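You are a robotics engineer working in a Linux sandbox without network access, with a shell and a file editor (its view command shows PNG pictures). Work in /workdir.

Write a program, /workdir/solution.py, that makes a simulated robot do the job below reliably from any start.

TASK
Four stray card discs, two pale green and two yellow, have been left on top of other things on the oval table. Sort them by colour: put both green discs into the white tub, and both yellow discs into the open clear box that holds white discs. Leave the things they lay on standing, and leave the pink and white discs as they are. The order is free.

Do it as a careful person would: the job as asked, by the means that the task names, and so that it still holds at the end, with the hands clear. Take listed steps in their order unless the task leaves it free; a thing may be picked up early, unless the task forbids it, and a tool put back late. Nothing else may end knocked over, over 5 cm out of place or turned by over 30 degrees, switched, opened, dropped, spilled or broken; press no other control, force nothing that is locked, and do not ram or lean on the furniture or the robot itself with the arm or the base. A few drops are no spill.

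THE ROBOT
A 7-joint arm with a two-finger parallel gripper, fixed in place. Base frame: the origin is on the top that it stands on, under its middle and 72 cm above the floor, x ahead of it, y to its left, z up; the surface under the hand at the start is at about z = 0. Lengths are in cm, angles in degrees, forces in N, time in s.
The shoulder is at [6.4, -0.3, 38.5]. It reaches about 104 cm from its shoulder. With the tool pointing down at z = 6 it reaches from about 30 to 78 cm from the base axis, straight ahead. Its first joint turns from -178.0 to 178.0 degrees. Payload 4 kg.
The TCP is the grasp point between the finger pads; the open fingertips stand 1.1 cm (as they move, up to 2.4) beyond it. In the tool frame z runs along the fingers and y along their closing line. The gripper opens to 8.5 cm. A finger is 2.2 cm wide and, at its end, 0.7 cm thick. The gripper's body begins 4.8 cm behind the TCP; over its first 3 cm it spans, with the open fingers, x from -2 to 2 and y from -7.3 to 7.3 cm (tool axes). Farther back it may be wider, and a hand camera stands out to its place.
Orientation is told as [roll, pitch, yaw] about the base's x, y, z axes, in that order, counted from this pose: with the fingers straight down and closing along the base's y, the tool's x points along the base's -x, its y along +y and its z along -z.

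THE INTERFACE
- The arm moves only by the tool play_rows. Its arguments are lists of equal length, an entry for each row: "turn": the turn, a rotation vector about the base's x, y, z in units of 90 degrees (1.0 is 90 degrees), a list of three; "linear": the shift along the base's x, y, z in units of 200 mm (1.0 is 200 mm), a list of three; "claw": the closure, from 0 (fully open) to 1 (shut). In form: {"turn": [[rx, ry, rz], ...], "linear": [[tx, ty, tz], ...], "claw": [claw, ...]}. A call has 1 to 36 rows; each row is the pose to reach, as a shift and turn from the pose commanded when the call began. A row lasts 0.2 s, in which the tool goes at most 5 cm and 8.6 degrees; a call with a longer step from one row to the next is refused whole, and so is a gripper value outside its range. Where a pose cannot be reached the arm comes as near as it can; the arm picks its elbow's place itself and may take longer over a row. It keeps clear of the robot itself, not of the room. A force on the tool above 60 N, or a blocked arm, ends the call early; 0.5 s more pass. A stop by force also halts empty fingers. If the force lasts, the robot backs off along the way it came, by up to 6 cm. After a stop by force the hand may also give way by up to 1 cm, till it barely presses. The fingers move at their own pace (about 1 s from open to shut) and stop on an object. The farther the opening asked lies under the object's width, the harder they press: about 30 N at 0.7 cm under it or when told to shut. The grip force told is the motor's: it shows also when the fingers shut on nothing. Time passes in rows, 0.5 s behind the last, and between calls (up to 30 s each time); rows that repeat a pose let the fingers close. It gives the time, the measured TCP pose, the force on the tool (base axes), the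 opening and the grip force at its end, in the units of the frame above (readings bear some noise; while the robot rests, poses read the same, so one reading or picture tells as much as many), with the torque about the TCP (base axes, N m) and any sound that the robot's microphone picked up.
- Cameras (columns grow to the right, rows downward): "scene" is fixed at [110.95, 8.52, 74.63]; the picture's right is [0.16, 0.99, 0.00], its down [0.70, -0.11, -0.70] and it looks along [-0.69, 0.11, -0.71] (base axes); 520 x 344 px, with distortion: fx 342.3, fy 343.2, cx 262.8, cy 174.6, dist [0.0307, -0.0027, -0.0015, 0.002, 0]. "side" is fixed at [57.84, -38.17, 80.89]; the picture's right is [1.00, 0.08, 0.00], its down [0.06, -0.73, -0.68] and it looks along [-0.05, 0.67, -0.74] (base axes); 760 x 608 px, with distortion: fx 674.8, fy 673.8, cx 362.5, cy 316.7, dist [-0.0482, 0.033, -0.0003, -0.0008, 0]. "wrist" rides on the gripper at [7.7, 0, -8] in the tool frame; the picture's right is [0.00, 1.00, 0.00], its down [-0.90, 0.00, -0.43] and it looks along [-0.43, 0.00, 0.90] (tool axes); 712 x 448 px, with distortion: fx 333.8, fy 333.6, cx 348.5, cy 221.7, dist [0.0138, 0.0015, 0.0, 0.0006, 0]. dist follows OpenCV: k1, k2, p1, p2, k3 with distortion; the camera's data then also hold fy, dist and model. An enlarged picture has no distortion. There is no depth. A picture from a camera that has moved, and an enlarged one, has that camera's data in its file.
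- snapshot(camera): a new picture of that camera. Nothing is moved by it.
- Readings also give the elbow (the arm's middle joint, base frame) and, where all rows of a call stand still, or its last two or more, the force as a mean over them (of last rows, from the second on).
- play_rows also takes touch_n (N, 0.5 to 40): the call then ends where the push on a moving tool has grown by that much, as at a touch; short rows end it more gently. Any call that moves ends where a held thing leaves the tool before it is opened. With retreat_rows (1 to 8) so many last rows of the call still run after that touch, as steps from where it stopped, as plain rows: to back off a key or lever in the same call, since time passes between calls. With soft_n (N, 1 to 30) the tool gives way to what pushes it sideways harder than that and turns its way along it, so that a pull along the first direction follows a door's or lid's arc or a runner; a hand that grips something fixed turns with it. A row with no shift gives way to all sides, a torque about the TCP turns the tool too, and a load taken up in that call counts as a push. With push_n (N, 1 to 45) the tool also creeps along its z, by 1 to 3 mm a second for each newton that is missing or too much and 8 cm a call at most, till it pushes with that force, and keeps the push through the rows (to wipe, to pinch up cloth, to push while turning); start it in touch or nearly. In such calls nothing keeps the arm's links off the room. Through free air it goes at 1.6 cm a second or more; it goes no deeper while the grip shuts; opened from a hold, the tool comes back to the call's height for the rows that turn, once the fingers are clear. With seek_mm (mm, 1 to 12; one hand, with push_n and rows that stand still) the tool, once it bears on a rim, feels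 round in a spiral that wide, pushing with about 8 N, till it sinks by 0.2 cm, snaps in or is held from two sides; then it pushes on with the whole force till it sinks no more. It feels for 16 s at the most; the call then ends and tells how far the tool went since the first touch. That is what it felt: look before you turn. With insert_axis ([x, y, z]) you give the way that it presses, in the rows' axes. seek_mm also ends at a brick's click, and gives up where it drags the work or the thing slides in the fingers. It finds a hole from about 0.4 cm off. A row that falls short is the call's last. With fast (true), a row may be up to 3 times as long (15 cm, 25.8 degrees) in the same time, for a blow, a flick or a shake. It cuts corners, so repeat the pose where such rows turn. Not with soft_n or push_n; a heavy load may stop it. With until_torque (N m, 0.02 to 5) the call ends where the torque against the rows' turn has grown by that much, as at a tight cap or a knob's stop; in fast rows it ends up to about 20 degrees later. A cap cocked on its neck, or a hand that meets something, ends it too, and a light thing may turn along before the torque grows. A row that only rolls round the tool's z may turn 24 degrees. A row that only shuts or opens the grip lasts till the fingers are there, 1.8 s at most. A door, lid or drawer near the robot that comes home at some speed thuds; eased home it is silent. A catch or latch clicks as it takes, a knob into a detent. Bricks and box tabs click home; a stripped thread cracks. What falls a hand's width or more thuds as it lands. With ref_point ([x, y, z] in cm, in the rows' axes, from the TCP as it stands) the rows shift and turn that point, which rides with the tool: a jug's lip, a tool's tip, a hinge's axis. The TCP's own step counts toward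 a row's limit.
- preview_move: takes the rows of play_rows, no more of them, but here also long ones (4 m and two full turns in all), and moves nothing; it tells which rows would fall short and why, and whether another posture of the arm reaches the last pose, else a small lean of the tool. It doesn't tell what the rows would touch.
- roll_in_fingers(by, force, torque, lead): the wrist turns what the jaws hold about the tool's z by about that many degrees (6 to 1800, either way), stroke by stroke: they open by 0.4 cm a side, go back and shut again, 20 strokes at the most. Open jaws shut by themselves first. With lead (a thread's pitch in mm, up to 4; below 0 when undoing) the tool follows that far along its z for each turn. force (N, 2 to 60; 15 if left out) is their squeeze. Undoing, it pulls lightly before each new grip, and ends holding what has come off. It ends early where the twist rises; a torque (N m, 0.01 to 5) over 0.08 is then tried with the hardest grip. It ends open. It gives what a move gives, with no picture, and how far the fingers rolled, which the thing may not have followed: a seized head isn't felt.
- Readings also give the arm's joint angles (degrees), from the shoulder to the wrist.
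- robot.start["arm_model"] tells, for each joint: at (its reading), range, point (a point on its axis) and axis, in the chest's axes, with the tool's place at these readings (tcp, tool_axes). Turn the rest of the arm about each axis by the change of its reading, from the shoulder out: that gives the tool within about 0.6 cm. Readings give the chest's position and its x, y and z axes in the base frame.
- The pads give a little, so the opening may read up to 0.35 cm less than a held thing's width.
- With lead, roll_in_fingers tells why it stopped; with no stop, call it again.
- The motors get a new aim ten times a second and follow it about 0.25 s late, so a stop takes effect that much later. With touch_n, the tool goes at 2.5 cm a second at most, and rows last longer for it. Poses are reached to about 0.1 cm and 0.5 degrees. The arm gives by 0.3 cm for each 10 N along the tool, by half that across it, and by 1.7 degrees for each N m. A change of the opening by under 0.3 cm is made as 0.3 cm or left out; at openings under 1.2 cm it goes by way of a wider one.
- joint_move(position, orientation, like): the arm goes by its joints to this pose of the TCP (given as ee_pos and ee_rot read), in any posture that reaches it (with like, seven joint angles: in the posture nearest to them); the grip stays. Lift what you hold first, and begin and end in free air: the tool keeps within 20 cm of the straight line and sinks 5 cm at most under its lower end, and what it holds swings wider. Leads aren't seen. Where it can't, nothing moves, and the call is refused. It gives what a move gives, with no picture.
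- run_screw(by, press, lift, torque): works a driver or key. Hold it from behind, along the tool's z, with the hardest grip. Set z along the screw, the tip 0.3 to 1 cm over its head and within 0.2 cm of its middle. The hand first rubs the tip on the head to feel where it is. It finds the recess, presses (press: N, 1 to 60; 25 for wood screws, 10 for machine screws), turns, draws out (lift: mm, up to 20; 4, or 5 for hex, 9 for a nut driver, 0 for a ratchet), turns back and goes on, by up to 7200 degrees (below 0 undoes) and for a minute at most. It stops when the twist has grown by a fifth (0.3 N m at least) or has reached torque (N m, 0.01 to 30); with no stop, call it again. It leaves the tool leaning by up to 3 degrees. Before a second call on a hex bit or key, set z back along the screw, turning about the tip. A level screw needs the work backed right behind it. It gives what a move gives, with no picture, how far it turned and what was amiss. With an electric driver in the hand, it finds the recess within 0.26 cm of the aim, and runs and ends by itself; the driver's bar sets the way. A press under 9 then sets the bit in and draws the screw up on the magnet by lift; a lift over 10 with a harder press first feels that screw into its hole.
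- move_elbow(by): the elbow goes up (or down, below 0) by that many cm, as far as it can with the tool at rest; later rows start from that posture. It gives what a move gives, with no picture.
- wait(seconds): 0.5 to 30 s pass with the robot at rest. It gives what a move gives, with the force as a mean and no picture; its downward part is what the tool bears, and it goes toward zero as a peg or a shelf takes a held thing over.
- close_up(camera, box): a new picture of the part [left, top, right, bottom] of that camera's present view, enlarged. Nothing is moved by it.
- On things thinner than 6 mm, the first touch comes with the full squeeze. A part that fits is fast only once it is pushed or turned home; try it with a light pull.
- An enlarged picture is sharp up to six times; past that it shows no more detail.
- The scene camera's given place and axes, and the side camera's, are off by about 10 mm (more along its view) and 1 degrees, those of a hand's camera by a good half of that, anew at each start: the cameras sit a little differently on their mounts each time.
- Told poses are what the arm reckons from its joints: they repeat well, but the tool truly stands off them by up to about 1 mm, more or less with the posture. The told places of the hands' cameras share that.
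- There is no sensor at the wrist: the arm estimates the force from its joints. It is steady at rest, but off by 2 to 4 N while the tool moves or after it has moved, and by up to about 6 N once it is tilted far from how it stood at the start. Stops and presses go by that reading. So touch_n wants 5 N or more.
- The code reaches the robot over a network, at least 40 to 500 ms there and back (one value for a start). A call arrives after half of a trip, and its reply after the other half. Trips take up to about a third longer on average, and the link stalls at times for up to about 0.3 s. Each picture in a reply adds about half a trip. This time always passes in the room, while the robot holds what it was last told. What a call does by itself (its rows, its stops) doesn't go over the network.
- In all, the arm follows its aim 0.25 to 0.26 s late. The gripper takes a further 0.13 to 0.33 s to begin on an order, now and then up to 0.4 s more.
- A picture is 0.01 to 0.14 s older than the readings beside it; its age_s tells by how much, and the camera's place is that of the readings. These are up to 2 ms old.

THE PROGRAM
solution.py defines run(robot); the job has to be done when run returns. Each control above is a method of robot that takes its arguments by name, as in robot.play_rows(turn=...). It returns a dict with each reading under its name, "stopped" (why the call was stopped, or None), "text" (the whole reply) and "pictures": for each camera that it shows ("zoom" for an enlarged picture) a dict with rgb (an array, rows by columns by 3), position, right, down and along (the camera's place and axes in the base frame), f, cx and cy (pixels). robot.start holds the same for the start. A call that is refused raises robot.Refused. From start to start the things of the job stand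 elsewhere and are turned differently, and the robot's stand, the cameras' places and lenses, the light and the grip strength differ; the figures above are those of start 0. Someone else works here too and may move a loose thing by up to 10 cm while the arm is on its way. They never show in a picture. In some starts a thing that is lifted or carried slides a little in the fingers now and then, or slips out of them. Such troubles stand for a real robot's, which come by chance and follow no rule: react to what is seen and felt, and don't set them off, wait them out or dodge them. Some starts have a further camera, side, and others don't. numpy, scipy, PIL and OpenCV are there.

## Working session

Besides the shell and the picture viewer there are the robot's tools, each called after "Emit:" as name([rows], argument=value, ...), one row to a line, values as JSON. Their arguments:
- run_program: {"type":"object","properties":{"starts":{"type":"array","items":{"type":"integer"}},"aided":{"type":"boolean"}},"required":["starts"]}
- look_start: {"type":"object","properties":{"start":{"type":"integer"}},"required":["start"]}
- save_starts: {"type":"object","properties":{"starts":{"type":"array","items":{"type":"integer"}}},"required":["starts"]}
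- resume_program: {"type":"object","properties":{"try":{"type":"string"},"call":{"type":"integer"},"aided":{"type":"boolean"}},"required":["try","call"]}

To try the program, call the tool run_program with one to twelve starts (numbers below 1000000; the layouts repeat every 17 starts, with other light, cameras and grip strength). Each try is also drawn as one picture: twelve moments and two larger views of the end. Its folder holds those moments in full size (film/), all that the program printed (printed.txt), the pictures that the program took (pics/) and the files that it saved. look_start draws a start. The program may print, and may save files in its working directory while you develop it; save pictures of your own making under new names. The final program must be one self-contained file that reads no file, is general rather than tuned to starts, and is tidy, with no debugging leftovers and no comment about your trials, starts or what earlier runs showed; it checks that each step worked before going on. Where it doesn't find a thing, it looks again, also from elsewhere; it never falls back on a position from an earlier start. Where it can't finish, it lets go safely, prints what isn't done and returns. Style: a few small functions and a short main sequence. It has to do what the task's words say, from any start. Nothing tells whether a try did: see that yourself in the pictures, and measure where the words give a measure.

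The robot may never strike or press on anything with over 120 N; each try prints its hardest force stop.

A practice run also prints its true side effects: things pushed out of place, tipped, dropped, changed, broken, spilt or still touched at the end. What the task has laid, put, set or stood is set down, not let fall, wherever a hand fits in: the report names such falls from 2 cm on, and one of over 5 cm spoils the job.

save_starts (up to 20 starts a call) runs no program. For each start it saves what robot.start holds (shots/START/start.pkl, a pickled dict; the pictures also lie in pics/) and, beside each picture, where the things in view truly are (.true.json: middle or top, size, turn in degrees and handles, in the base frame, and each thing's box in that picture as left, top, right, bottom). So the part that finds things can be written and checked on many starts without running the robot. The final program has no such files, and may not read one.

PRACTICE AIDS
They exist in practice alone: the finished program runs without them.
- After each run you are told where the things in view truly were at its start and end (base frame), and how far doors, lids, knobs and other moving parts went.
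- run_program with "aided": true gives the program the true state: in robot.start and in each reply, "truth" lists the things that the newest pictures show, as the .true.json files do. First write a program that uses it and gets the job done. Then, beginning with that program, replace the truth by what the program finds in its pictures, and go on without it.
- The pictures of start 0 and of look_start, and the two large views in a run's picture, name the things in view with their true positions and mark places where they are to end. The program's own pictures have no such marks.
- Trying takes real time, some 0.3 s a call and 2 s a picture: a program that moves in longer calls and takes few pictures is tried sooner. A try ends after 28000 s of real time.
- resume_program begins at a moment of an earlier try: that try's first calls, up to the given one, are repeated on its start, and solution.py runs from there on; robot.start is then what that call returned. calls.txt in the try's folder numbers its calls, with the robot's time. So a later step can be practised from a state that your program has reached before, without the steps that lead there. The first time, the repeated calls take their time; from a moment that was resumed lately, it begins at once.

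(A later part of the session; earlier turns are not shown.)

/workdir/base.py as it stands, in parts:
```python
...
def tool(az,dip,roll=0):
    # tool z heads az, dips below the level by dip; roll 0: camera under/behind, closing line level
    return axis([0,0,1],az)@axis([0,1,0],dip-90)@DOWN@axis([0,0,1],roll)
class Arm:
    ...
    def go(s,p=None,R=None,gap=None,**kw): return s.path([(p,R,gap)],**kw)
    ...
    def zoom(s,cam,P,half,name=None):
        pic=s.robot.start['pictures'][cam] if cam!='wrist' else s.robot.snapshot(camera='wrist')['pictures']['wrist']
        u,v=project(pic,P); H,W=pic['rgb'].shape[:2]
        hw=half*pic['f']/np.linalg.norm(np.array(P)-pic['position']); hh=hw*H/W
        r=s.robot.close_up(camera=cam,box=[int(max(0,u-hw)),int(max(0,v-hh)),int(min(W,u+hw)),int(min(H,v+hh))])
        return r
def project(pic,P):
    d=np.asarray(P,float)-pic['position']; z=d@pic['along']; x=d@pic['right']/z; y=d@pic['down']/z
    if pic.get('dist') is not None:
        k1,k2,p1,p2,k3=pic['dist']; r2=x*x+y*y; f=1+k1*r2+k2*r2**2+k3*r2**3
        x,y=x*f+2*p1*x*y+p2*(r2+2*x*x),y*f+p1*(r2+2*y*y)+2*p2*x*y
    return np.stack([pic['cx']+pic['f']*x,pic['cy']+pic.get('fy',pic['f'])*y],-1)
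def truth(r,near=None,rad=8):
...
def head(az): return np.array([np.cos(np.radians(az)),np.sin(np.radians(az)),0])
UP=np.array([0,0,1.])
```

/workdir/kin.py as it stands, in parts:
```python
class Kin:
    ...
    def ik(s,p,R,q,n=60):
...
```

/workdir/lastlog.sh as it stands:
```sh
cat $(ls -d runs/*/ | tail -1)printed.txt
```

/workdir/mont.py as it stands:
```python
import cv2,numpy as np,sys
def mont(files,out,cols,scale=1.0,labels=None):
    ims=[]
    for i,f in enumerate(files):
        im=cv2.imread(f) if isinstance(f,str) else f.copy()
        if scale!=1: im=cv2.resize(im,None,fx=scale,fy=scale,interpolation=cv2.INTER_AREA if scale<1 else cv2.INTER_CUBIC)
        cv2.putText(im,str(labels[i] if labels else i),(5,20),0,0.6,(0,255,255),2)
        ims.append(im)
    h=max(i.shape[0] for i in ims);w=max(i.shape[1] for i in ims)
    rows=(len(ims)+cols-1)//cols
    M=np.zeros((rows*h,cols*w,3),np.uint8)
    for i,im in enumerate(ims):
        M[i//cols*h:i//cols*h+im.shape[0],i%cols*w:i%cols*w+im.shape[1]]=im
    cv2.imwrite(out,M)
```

```bash
cd /workdir; sh lastlog.sh | sed 's/ q \[.*//; s/gap.*//' | head -42; python3 -c "
from mont import *
import glob
z=sorted(glob.glob('runs/005_start1/pics/*zoom*.png'))
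w=sorted(glob.glob('runs/005_start1/pics/*wrist*.png'))[2::2]
mont(z+w,'m2.png',3,0.8)
"
```

```text
<class 'list'>
t1.8 p [26.29 35.88 39.06] err [ 0.    0.   -0.01] 0.0 F [0.0, 0.0, 0.0] 
plan [12.65 50.37 -7.62 84.65  5.07 15.56 94.51]
t5.5 p [72.1  22.55 16.61] err [ 0.   -0.05 -0.01] 0.2 F [-1.3, -0.7, -0.7] 
t7.1 p [72.05 22.55  9.14] err [-0.05 -0.05  0.02] 0.2 F [0.5, 0.7, -0.2] 
0.3 t7.9 p [72.07 22.67  8.88] err [-0.03  0.07 -0.04] 0.2 F [0.7, 0.9, -0.5] 
0.2 t8.7 p [72.09 22.62  8.83] err [-0.01  0.02  0.01] 0.2 F [0.2, 0.9, -1.1] 
0.15 t9.5 p [72.08 22.64  8.82] err [-0.02  0.04  0.05] 0.2 F [0.0, 0.8, -1.1] 
0.1 t10.3 p [72.07 22.63  8.71] err [-0.03  0.03 -0.01] 0.2 F [-0.2, 1.1, -1.5] 
0.05 t11.1 p [72.07 22.63  8.72] err [-0.03  0.03  0.05] 0.2 F [-0.2, 1.0, -1.5] 
0 t11.9 p [72.11 22.67  8.64] err [0.01 0.07 0.02] 0.2 F [-0.3, 1.5, -0.9] 
-0.05 t12.7 p [72.1  22.66  8.64] err [0.   0.06 0.07] 0.2 F [-0.3, 1.4, -0.9] 
-0.1 t13.5 p [72.12 22.67  8.62] err [0.02 0.07 0.1 ] 0.2 F [-0.6, 1.4, 0.4] 
-0.15 t14.3 p [72.11 22.67  8.62] err [0.01 0.07 0.15] 0.2 F [-0.3, 1.5, 0.8] 
drag
t15.8 p [71.65 22.44  8.62] err [0.   0.05 0.15] 0.2 F [0.0, 0.9, 1.2] 
t17.0 p [71.24 22.18  8.6 ] err [0.05 0.   0.13] 0.2 F [0.2, 1.5, 1.0] 
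t18.2 p [70.8  22.01  8.6 ] err [0.06 0.04 0.13] 0.2 F [0.6, 0.6, 1.5] 
t19.4 p [70.36 21.81  8.6 ] err [0.07 0.06 0.13] 0.2 F [0.7, -0.2, 1.6] 
t21.0 p [70.27 21.71  9.4 ] err [-0.02 -0.04 -0.07] 0.2 F [-0.8, 0.2, -1.3] 
[('dial', [72.1, 22.6, 4.8], None, None, None), ('kitchen timer', [72.1, 22.6, 1.7], -45.0, 0, [0.0, 3.5])]
t22.4 p [70.26 21.71 16.51] err [-0.03 -0.04  0.04] 0.2 F [-0.3, -1.0, -1.4] 
[('dial', [72.1, 22.6, 4.8], None, None, None), ('kitchen timer', [72.1, 22.6, 1.7], -45.0, 0, [0.0, 3.5])]
plan [ 17.52  42.74  -9.78 101.82   5.8    6.42  96.42]
t24.1 p [61.21 27.9  17.41] err [ 0.01  0.   -0.01] 0.2 F [1.7, -0.1, -0.4] 
t25.7 p [61.17 27.94  9.9 ] err [-0.03  0.04 -0.02] 0.3 F [0.1, 0.9, -0.8] 
0.3 t26.5 p [61.21 27.95  9.72] err [0.01 0.05 0.  ] 0.3 F [0.0, 0.3, -0.1] 
0.2 t27.3 p [61.2  27.95  9.62] err [0.   0.05 0.  ] 0.3 F [0.3, 0.6, -0.4] 
0.15 t28.1 p [61.2  27.94  9.62] err [0.   0.04 0.05] 0.3 F [0.3, 0.5, -0.4] 
0.1 t28.9 p [61.18 27.95  9.51] err [-0.02  0.05 -0.01] 0.3 F [0.0, 0.6, -0.5] 
0.05 t29.7 p [61.18 27.95  9.52] err [-0.02  0.05  0.05] 0.3 F [0.0, 0.6, -0.4] 
0 t30.5 p [61.22 27.94  9.44] err [0.02 0.04 0.02] 0.3 F [0.4, 0.2, -0.2] 
-0.05 t31.3 p [61.22 27.93  9.44] err [0.02 0.03 0.07] 0.3 F [0.4, 0.3, -0.1] 
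-0.1 t32.1 p [61.23 27.94  9.42] err [0.03 0.04 0.1 ] 0.3 F [0.4, 0.2, 1.3] 
-0.15 t32.9 p [61.23 27.94  9.41] err [0.03 0.04 0.14] 0.3 F [0.6, 0.3, 1.6] 
drag
t34.4 p [60.87 27.65  9.49] err [0.08 0.04 0.22] 0.4 F [1.5, 2.0, 3.6] 
t35.6 p [60.48 27.38  9.54] err [0.1  0.05 0.27] 0.5 F [2.0, 0.6, 4.0] 
t36.8 p [60.07 27.06  9.61] err [0.1  0.02 0.34] 0.4 F [1.4, 0.5, 4.0] 
t38.0 p [59.77 26.89  9.66] err [0.21 0.14 0.39] 0.5 F [1.1, 0.5, 5.3] 
t39.6 p [59.61 26.81 10.27] err [0.05 0.06 0.  ] 0.3 F [0.7, -0.4, -1.7] 
[('card disc', [57.4, 25.0, 3.1], -42.0, 62, [-0.6, 6.9]), ('ball of twine', [61.3, 28.1, 3.5], -44.0, 0, [0.0, 7.0])]
```

View /workdir/m2.png

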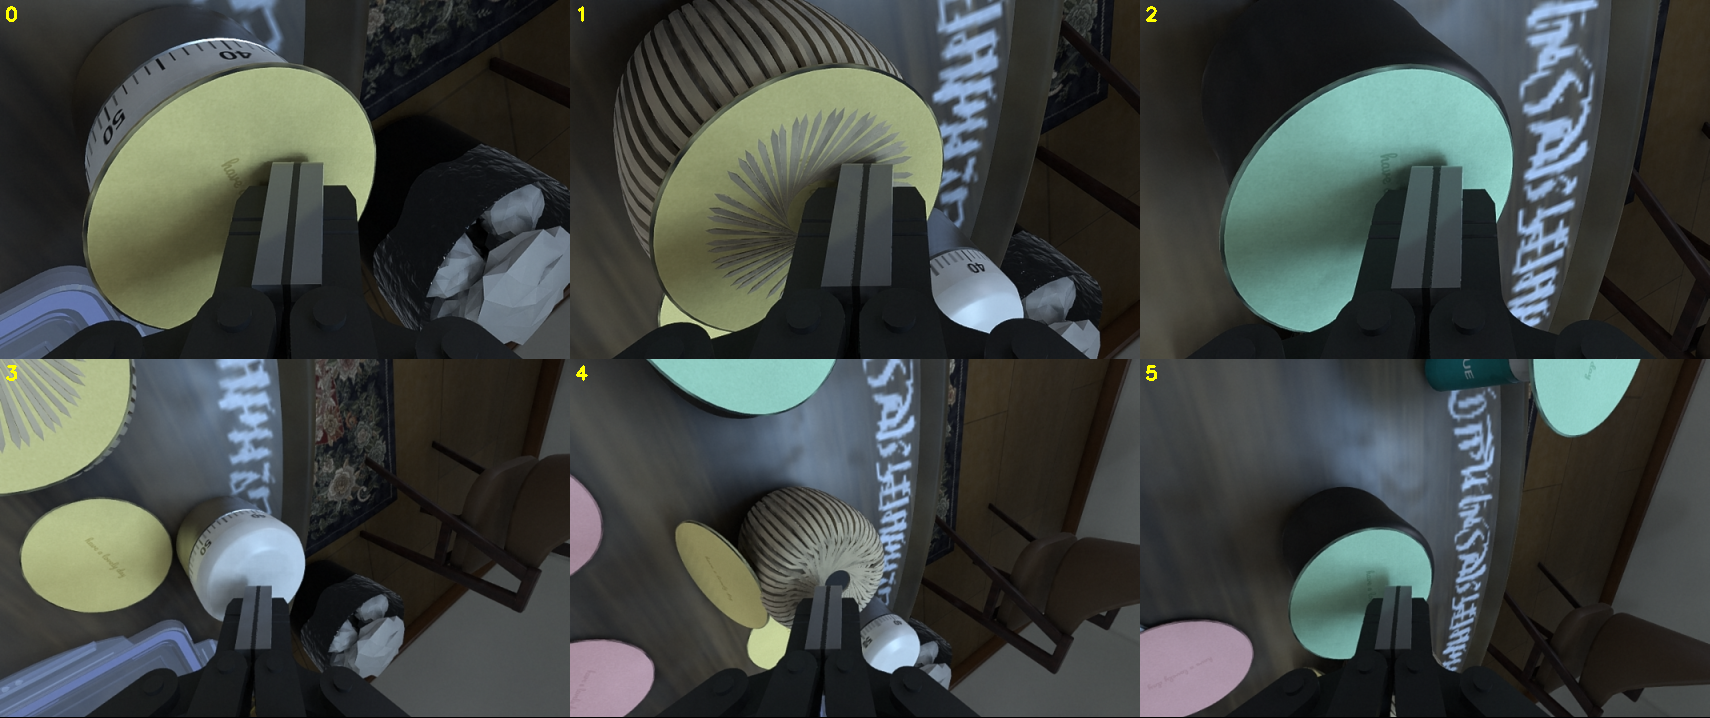

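```bash
cd /workdir; cat > e4.py <<'E'
def run(robot):
    a=Arm(robot);k=Kin(robot.start)
    def jm(p,R,seed):
        q=k.ik(np.array(p,float),R,seed,200); print('plan',q); return a.jm(p,R,q)
    D=np.array([(49.9,47.7,9.72),(52.7,35.7,6.62),(61.2,27.9,7.0),(72.1,22.6,6.2)])
    G=2.6
    a.go(gap=G,hold=0)
    def look(d,name):
        r=a.zoom('wrist',d,6); print(name,truth(r,d,3) or truth(robot.snapshot(camera='wrist'),d,3))
    for d,az in ((D[3],20),(D[2],35),(D[1],45)):
        R=tool(az,11,90); h=head(az)
        up=R[:,1]*np.sign(R[2,1])
        lowtip=R[:,2]*2.4-up*G/2
        p=d-h*(3.5-0.55)-UP*0.25-lowtip
        jm(p+UP*7-h*2,R,[0,80,-20,115,20,-80,100])
        a.go(p-h*2,step=2)
        a.go(p,step=0.4)
        look(d,'in')
        a.go(gap=0,hold=4)
        look(d,'shut')
        a.go(p-h*1.1,step=0.3)
        a.go(gap=G,hold=4)
        look(d,'open')
        a.go(p,step=0.3)
        a.go(gap=0,hold=4)
        look(d,'shut2')
        a.go(p+UP*3,step=0.5)
        look(d,'up')
        a.go(p+h*0.5,step=0.5)
        a.go(gap=G,hold=4)
        a.go(p-h*3,step=0.5)
        a.go(p+UP*7-h*3)
E
cat base.py kin.py e4.py > solution.py
```

```text
(no output)
```

Emit:
run_program(starts=[1], aided=true)

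```text
start 1: the program ran to its end; ended at 88 s after 70 calls; force stops 0; side effects: card disc was let fall 5 cm into its place; picture: runs/006_start1/film.png
truly, at the start (base frame, cm): card disc middle [72.1, 22.6, 6.3], turned -45.0 degrees; purple-seal clip box middle [53.2, -1.3, 3.4], turned -39.0 degrees; card disc middle [61.2, 27.9, 7.1], turned -45.0 degrees; card disc middle [52.7, 35.7, 6.7], turned -45.0 degrees; storage tub middle [26.3, 44.6, 5.8], turned -32.0 degrees; card disc middle [49.9, 47.7, 9.8], turned -45.0 degrees; card disc middle [25.8, 41.4, 0.4], turned 134.0 degrees; card disc middle [24.4, 28.2, 0.1], turned -118.0 degrees; card disc middle [31.3, 29.4, 0.1], turned -43.0 degrees; card disc middle [35.4, 31.3, 0.2], turned -109.0 degrees; glue stick cap middle [49.9, 47.7, 8.3], turned -45.0 degrees; card disc middle [29.8, 23.8, 0.3], turned 13.0 degrees; card disc middle [26.6, 49.5, 0.4], turned 140.0 degrees; card disc middle [24.0, 22.5, 0.3], turned 55.0 degrees; card disc middle [34.2, 23.6, 0.6], turned -29.0 degrees; card disc middle [36.8, 25.5, 0.2], turned 115.0 degrees
truly, at the end (base frame, cm): card disc middle [71.9, 22.5, 6.3], turned -45.0 degrees; purple-seal clip box middle [53.2, -1.3, 3.4], turned -39.0 degrees; card disc middle [60.1, 26.1, 6.9], turned -45.0 degrees; card disc middle [48.2, 30.8, 0.1], turned -38.0 degrees; storage tub middle [26.3, 44.6, 5.8], turned -32.0 degrees; card disc middle [49.9, 47.7, 9.8], turned -45.0 degrees; flask cup middle [53.6, 36.6, 3.3], turned -45.0 degrees; card disc middle [48.8, 23.7, 0.3], turned -126.0 degrees; card disc middle [45.0, 22.4, 0.2], turned -82.0 degrees; card disc middle [36.8, 25.4, 0.2], turned 115.0 degrees; ball of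 twine middle [61.3, 28.0, 3.5], turned -45.0 degrees; card disc middle [45.7, 19.1, 0.1], turned -180.0 degrees; card disc middle [35.4, 31.3, 0.2], turned -109.0 degrees; glue stick cap middle [49.9, 47.7, 8.3], turned -45.0 degrees; card disc middle [42.9, 17.7, 0.3], turned 47.0 degrees; card disc middle [34.2, 23.6, 0.6], turned -29.0 degrees
truly, parts that move: dial turns from 0 (shut) to 355 (open) degrees: 0 at the start, 0 to 0 on the way, 0 at the end; purple lid two-dot clip turns from 90 (shut) to 0 (open) degrees: -5 at the start, -5 to -5 on the way, -5 at the end; purple lid one-dot clip turns from 90 (shut) to 0 (open) degrees: -4 at the start, -4 to -4 on the way, -4 at the end; purple lid four-dot clip turns from 90 (shut) to 0 (open) degrees: 6 at the start, 6 to 6 on the way, 6 at the end; purple lid three-dot clip turns from 90 (shut) to 0 (open) degrees: 12 at the start, 12 to 12 on the way, 12 at the end
4.7, 26.4, -103.1, 114.0] 
plan [  10.34   82.07  -14.59  137.34   28.92 -106.05  121.57]
t63.3 p [47.68 30.67 15.08] err [-0.03 -0.04 -0.02] 0.3 F [1.9, -0.2, -0.7] gap 2.61 0.1 q [11.5, 81.8, -13.5, 137.5, 28.1, -106.9, 120.2] 
t64.9 p [47.7  30.74  8.1 ] err [-0.01  0.03 -0.  ] 0.2 F [-1.1, -0.4, -1.4] gap 2.61 0.1 q [9.4, 92.4, -13.7, 128.7, 32.4, -106.2, 123.6] 
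t66.7 p [49.14 32.14  8.18] err [0.02 0.02 0.08] 0.2 F [-1.0, -1.1, -1.5] gap 2.61 0.0 q [10.1, 90.7, -15.3, 126.3, 30.2, -102.6, 122.0] 
in [('card disc', [52.7, 35.7, 6.7], -45.0, 0, [6.6, 6.8]), ('flask cup', [53.0, 36.1, 3.3], -45.0, 0, [0.0, 6.6])]
t69.2 p [49.14 32.12  8.18] err [ 0.02 -0.    0.08] 0.2 F [-1.0, -1.0, -1.3] gap 0.16 18.5 q [10.1, 90.7, -15.3, 126.3, 30.2, -102.7, 122.0] 
shut [('card disc', [52.8, 35.8, 7.2], -45.0, 9, [6.6, 7.9]), ('flask cup', [53.0, 36.1, 3.3], -45.0, 0, [0.0, 6.6])]
t71.1 p [48.34 31.31  8.07] err [-0.01 -0.04 -0.03] 0.1 F [-0.8, -1.6, -0.2] gap 0.16 19.6 q [9.8, 91.6, -14.2, 127.6, 31.5, -104.7, 122.7] 
t73.1 p [48.35 31.31  8.07] err [ 0.   -0.04 -0.03] 0.1 F [-0.5, -1.7, -0.6] gap 2.61 0.1 q [9.8, 91.6, -14.2, 127.6, 31.5, -104.6, 122.7] 
open [('card disc', [51.9, 35.0, 6.7], -45.0, 0, [6.6, 6.8]), ('flask cup', [53.0, 36.0, 3.3], -45.0, 0, [0.0, 6.6])]
t75.0 p [49.11 32.12  8.13] err [-0.01 -0.    0.03] 0.1 F [0.8, -0.6, -1.4] gap 2.61 0.1 q [10.2, 90.7, -15.1, 126.3, 30.2, -102.8, 121.9] 
t77.2 p [49.12 32.12  8.14] err [-0.   -0.    0.04] 0.1 F [0.9, -0.5, -0.7] gap 0.12 19.2 q [10.2, 90.8, -15.1, 126.3, 30.3, -102.8, 121.9] 
shut2 [('card disc', [52.3, 35.3, 7.3], -45.0, 10, [6.6, 8.0]), ('flask cup', [53.0, 36.0, 3.3], -45.0, 0, [0.0, 6.6])]
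t79.6 p [49.14 32.07 11.14] err [ 0.02 -0.05  0.04] 0.1 F [-0.4, -1.4, -0.3] gap 0.12 19.3 q [10.0, 86.6, -16.1, 130.1, 28.9, -102.5, 121.9] 
up [('card disc', [52.3, 35.3, 10.3], -45.0, 11, [9.5, 11.0]), ('flask cup', [53.0, 36.0, 3.3], -45.0, 0, [0.0, 6.6])]
t82.1 p [49.43 32.49  8.15] err [-0.05  0.01  0.05] 0.1 F [0.0, -1.0, 0.3] gap 0.12 18.8 q [10.2, 90.5, -15.7, 125.7, 30.0, -101.9, 121.9] 
t84.1 p [49.48 32.51  8.25] err [0.   0.03 0.15] 0.2 F [0.1, -0.4, 2.4] gap 2.69 0.1 q [10.2, 90.5, -15.7, 125.6, 30.0, -102.0, 121.9] 
t86.5 p [47.04 30.01  8.1 ] err [ 0.04  0.01 -0.  ] 0.1 F [-0.5, -0.2, -0.9] gap 2.61 0.1 q [6.2, 94.0, -15.2, 129.7, 35.3, -105.8, 127.6] 
t87.7 p [46.97 29.97 15.15] err [-0.03 -0.03  0.05] 0.1 F [0.0, -0.4, -2.6] gap 2.61 0.0 q [2.8, 85.7, -21.3, 138.6, 32.5, -103.0, 131.8]
```

```bash
cd /workdir; sh lastlog.sh | sed 's/ q \[.*//' | grep -v '^t.*gap 2' | head -60; python3 -c "
from mont import *
import glob
d=sorted(glob.glob('runs/*'))[-1]
z=sorted(glob.glob(d+'/pics/*zoom*.png'))
mont([cv2.rotate(cv2.imread(f),cv2.ROTATE_90_COUNTERCLOCKWISE)[100:620] for f in z],'m2.png',5,0.8)
"
```

```text
plan [  2.2   75.58 -18.5  121.11   8.75 -91.29 110.49]
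in [('card disc', [72.1, 22.6, 6.3], -45.0, 0, [6.2, 6.3]), ('dial', [72.1, 22.6, 4.8], None, None, None), ('kitchen timer', [72.1, 22.6, 1.7], -45.0, 0, [0.0, 3.5])]
t16.6 p [67.29 20.85  7.68] err [-0.06 -0.02 -0.  ] 0.2 F [0.1, -0.7, -2.2] gap 0.16 19.2
shut [('card disc', [72.2, 22.7, 6.6], -45.0, 12, [5.6, 7.6]), ('dial', [72.1, 22.6, 4.8], None, None, None), ('kitchen timer', [72.1, 22.6, 1.7], -45.0, 0, [0.0, 3.5])]
t18.5 p [66.28 20.5   7.65] err [-0.03  0.01 -0.03] 0.2 F [0.2, -1.0, -1.3] gap 0.16 19.2
open [('card disc', [71.2, 22.3, 6.3], -45.0, 0, [6.2, 6.3]), ('dial', [72.1, 22.6, 4.8], None, None, None), ('kitchen timer', [72.1, 22.6, 1.7], -45.0, 0, [0.0, 3.5])]
t24.8 p [67.29 20.88  7.73] err [-0.06  0.01  0.05] 0.2 F [-1.2, -2.5, -1.1] gap 0.12 18.6
shut2 [('card disc', [71.6, 22.4, 6.8], -46.0, 11, [5.8, 7.8]), ('dial', [72.1, 22.6, 4.8], None, None, None), ('kitchen timer', [72.1, 22.6, 1.7], -45.0, 0, [0.0, 3.5])]
t27.1 p [67.31 20.87 10.7 ] err [-0.04 -0.    0.02] 0.2 F [0.0, -0.6, -2.7] gap 0.12 19.6
up [('card disc', [71.6, 22.4, 9.8], -46.0, 11, [8.8, 10.8]), ('dial', [72.1, 22.6, 4.8], None, None, None), ('kitchen timer', [72.1, 22.6, 1.7], -45.0, 0, [0.0, 3.5])]
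t29.7 p [67.81 21.07  7.7 ] err [-0.01  0.03  0.02] 0.2 F [0.2, -2.3, -1.7] gap 0.12 19.2
plan [   2.41   77.65  -13.37  133.17   25.94 -100.24  115.28]
in [('card disc', [61.3, 28.0, 7.1], -45.0, 0, [7.0, 7.1]), ('ball of twine', [61.3, 28.0, 3.5], -45.0, 0, [0.0, 7.0])]
t43.1 p [57.08 25.01  8.44] err [ 0.02  0.01 -0.04] 0.0 F [-0.7, -1.0, -1.9] gap 0.16 19.2
shut [('card disc', [61.4, 28.1, 7.4], -45.0, 12, [6.5, 8.3]), ('ball of twine', [61.3, 28.0, 3.5], -45.0, 0, [0.0, 7.0])]
t45.0 p [56.22 24.35  8.5 ] err [ 0.06 -0.02  0.02] 0.0 F [-0.1, -1.8, -2.5] gap 0.16 19.4
open [('card disc', [60.5, 27.4, 7.1], -45.0, 2, [6.8, 7.3]), ('ball of twine', [61.3, 28.0, 3.5], -45.0, 0, [0.0, 7.0])]
t51.3 p [57.02 25.01  8.46] err [-0.04  0.01 -0.02] 0.0 F [-0.7, -1.1, -1.0] gap 0.16 19.4
shut2 [('card disc', [60.6, 27.5, 7.6], -45.0, 12, [6.7, 8.5]), ('ball of twine', [61.3, 28.0, 3.5], -45.0, 0, [0.0, 7.0])]
t53.6 p [57.08 24.93 11.48] err [ 0.02 -0.07 -0.  ] 0.0 F [-0.3, -0.3, -0.6] gap 0.16 18.9
up [('card disc', [60.7, 27.4, 10.6], -45.0, 12, [9.7, 11.5]), ('ball of twine', [61.3, 28.0, 3.5], -45.0, 0, [0.0, 7.0])]
t56.1 p [57.43 25.25  8.45] err [-0.04 -0.04 -0.03] 0.0 F [1.8, -2.2, -0.5] gap 0.16 18.5
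plan [  10.34   82.07  -14.59  137.34   28.92 -106.05  121.57]
in [('card disc', [52.7, 35.7, 6.7], -45.0, 0, [6.6, 6.8]), ('flask cup', [53.0, 36.1, 3.3], -45.0, 0, [0.0, 6.6])]
t69.2 p [49.14 32.12  8.18] err [ 0.02 -0.    0.08] 0.2 F [-1.0, -1.0, -1.3] gap 0.16 18.5
shut [('card disc', [52.8, 35.8, 7.2], -45.0, 9, [6.6, 7.9]), ('flask cup', [53.0, 36.1, 3.3], -45.0, 0, [0.0, 6.6])]
t71.1 p [48.34 31.31  8.07] err [-0.01 -0.04 -0.03] 0.1 F [-0.8, -1.6, -0.2] gap 0.16 19.6
open [('card disc', [51.9, 35.0, 6.7], -45.0, 0, [6.6, 6.8]), ('flask cup', [53.0, 36.0, 3.3], -45.0, 0, [0.0, 6.6])]
t77.2 p [49.12 32.12  8.14] err [-0.   -0.    0.04] 0.1 F [0.9, -0.5, -0.7] gap 0.12 19.2
shut2 [('card disc', [52.3, 35.3, 7.3], -45.0, 10, [6.6, 8.0]), ('flask cup', [53.0, 36.0, 3.3], -45.0, 0, [0.0, 6.6])]
t79.6 p [49.14 32.07 11.14] err [ 0.02 -0.05  0.04] 0.1 F [-0.4, -1.4, -0.3] gap 0.12 19.3
up [('card disc', [52.3, 35.3, 10.3], -45.0, 11, [9.5, 11.0]), ('flask cup', [53.0, 36.0, 3.3], -45.0, 0, [0.0, 6.6])]
t82.1 p [49.43 32.49  8.15] err [-0.05  0.01  0.05] 0.1 F [0.0, -1.0, 0.3] gap 0.12 18.8
```

View /workdir/m2.png

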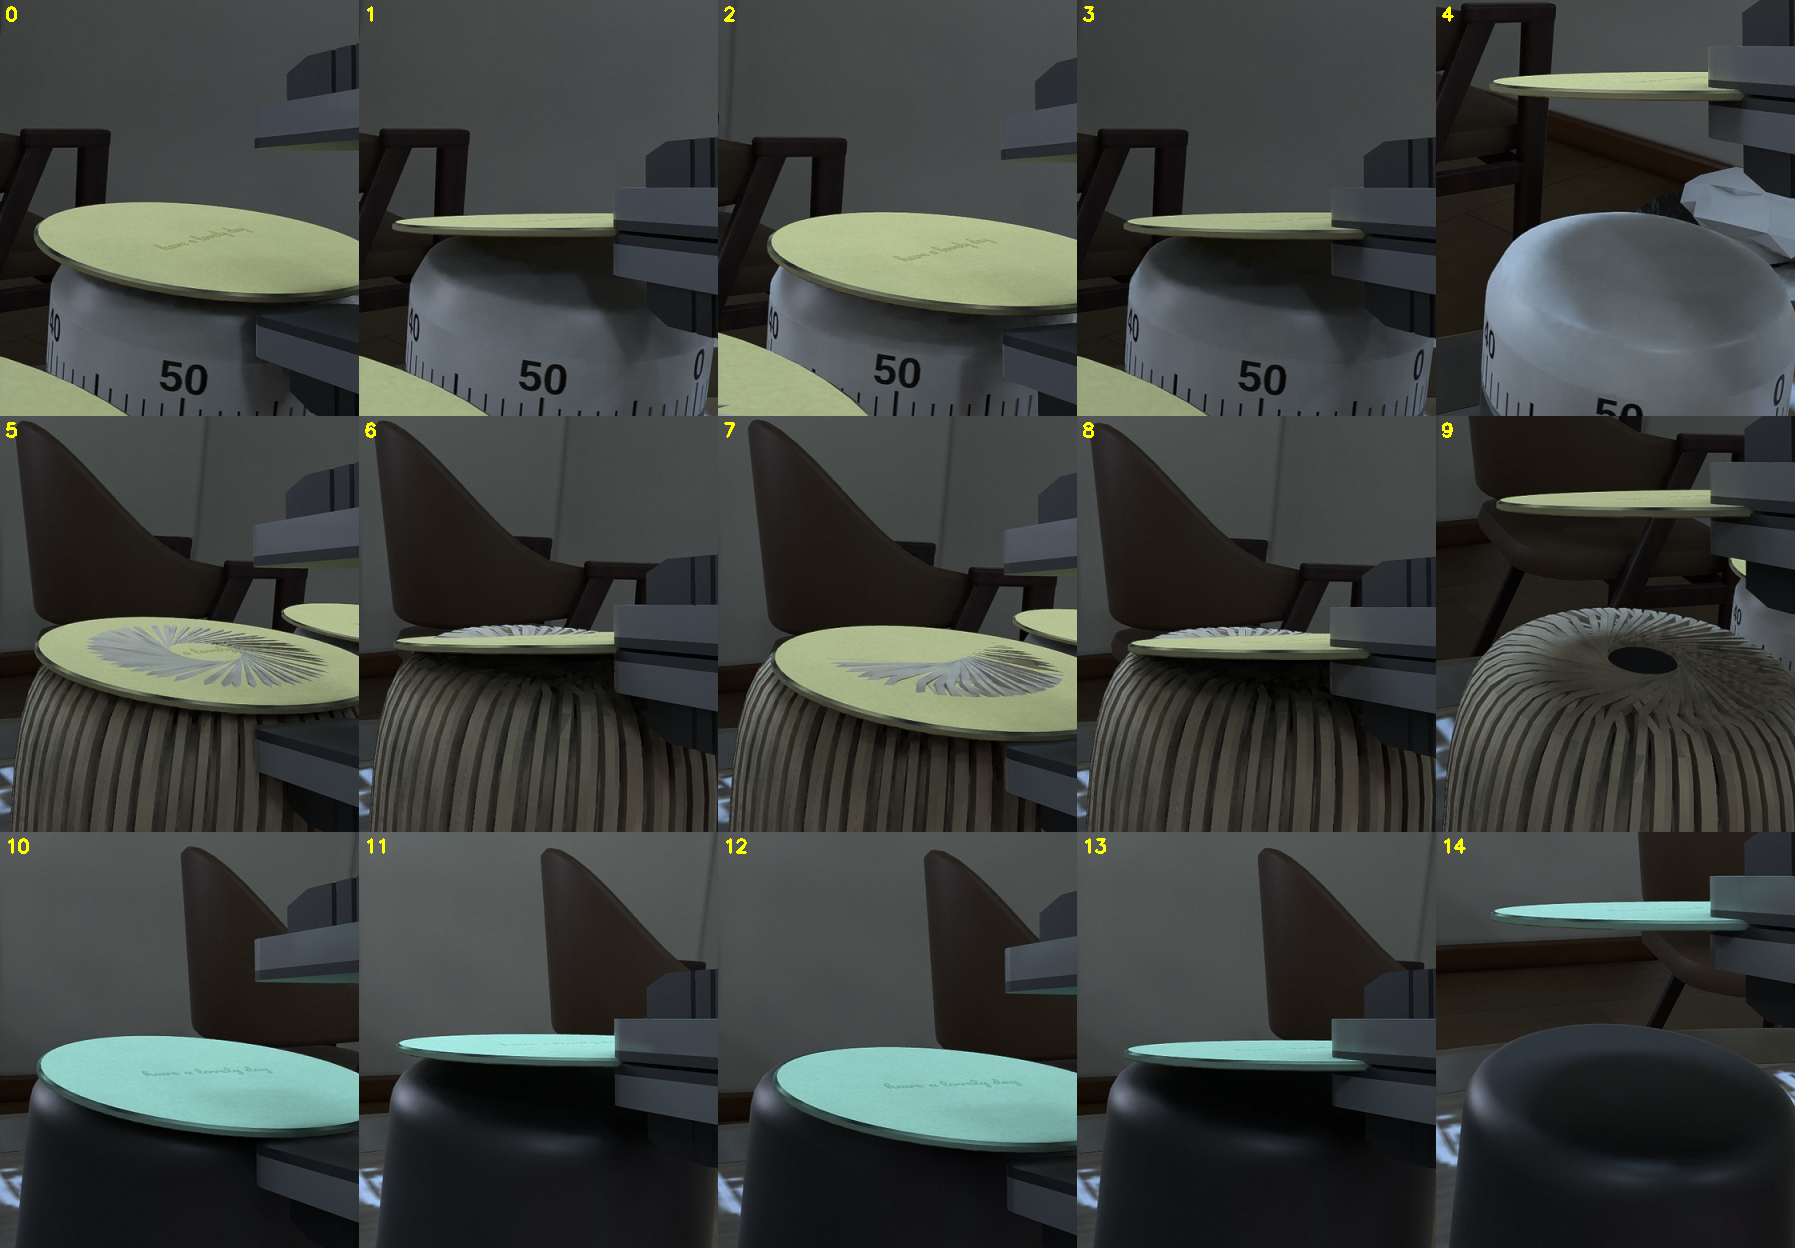

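```bash
cd /workdir; cat > hand.py <<'E'
def hand_balls(gap):
    """Spheres (x, y, z, radius) in the tool frame that enclose the hand at a small opening."""
    half = gap / 2
    finger = [(0.7, half + 0.2, 2.0, 0.5), (0.5, half + 0.7, 1.0, 0.8), (0.5, half + 0.8, -0.2, 0.9),
              (0.8, half + 1.0, -1.6, 1.2), (1.0, half + 0.8, -4.0, 1.3)]
    finger += [(0.7, y, z, 0.9) for y, z in np.linspace((half + 2.2, -2.6), (5.9, -6.7 - half), 5)]
    balls = [(sx * x, sy * y, z, r) for x, y, z, r in finger for sx in (-1, 1) for sy in (-1, 1)]
    balls += [(0, 0, z, 4.4) for z in (-9.5, -12, -15, -18, -21, -24, -27)] + [(0, 0, -31, 5.5)]
    balls += [(8.3, 0, -9.2, 2.0), (5.5, 0, -10.5, 1.3), (-5.6, 0, -9.5, 2.2)]
    balls += [(5.8, y, -15.5, 2.4) for y in (-3, 0, 3)]
    return np.array(balls)
E
cat > t2.py <<'E'
exec(open('base.py').read());exec(open('hand.py').read())
import json
from mont import mont
import glob
h=pickle.load(open(glob.glob('runs/004_start1/**/hand.pkl',recursive=True)[0],'rb')) if glob.glob('runs/004_start1/**/hand.pkl',recursive=True) else pickle.load(open('hand.pkl','rb'))
out=[]
for n,R,g in (('004',h['R'],0),('007',h['R'],2.5),('009',h['R2'],2.5)):
    im=cv2.imread(f'runs/004_start1/pics/{n}_zoom.png'); c={k:np.array(v) for k,v in json.load(open(f'runs/004_start1/pics/{n}_zoom.json')).items()}
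    im=cv2.convertScaleAbs(im,alpha=1.8)
    if n=='004': off=np.array([522,345])/0.85-project(c,h['P']+R[:,2]*2.45); print(off)
    for b in hand_balls(g):
        X=h['P']+R@b[:3]; u=project(c,X)+off; r=b[3]*c['f']/((X-c['position'])@c['along'])
        cv2.circle(im,tuple(u.astype(int)),int(r),(0,255,0),1)
    out.append(im[80:560])
mont(out,'m1.png',3,0.85)
E
python3 t2.py
```

```text
[26.91 -0.81]
```

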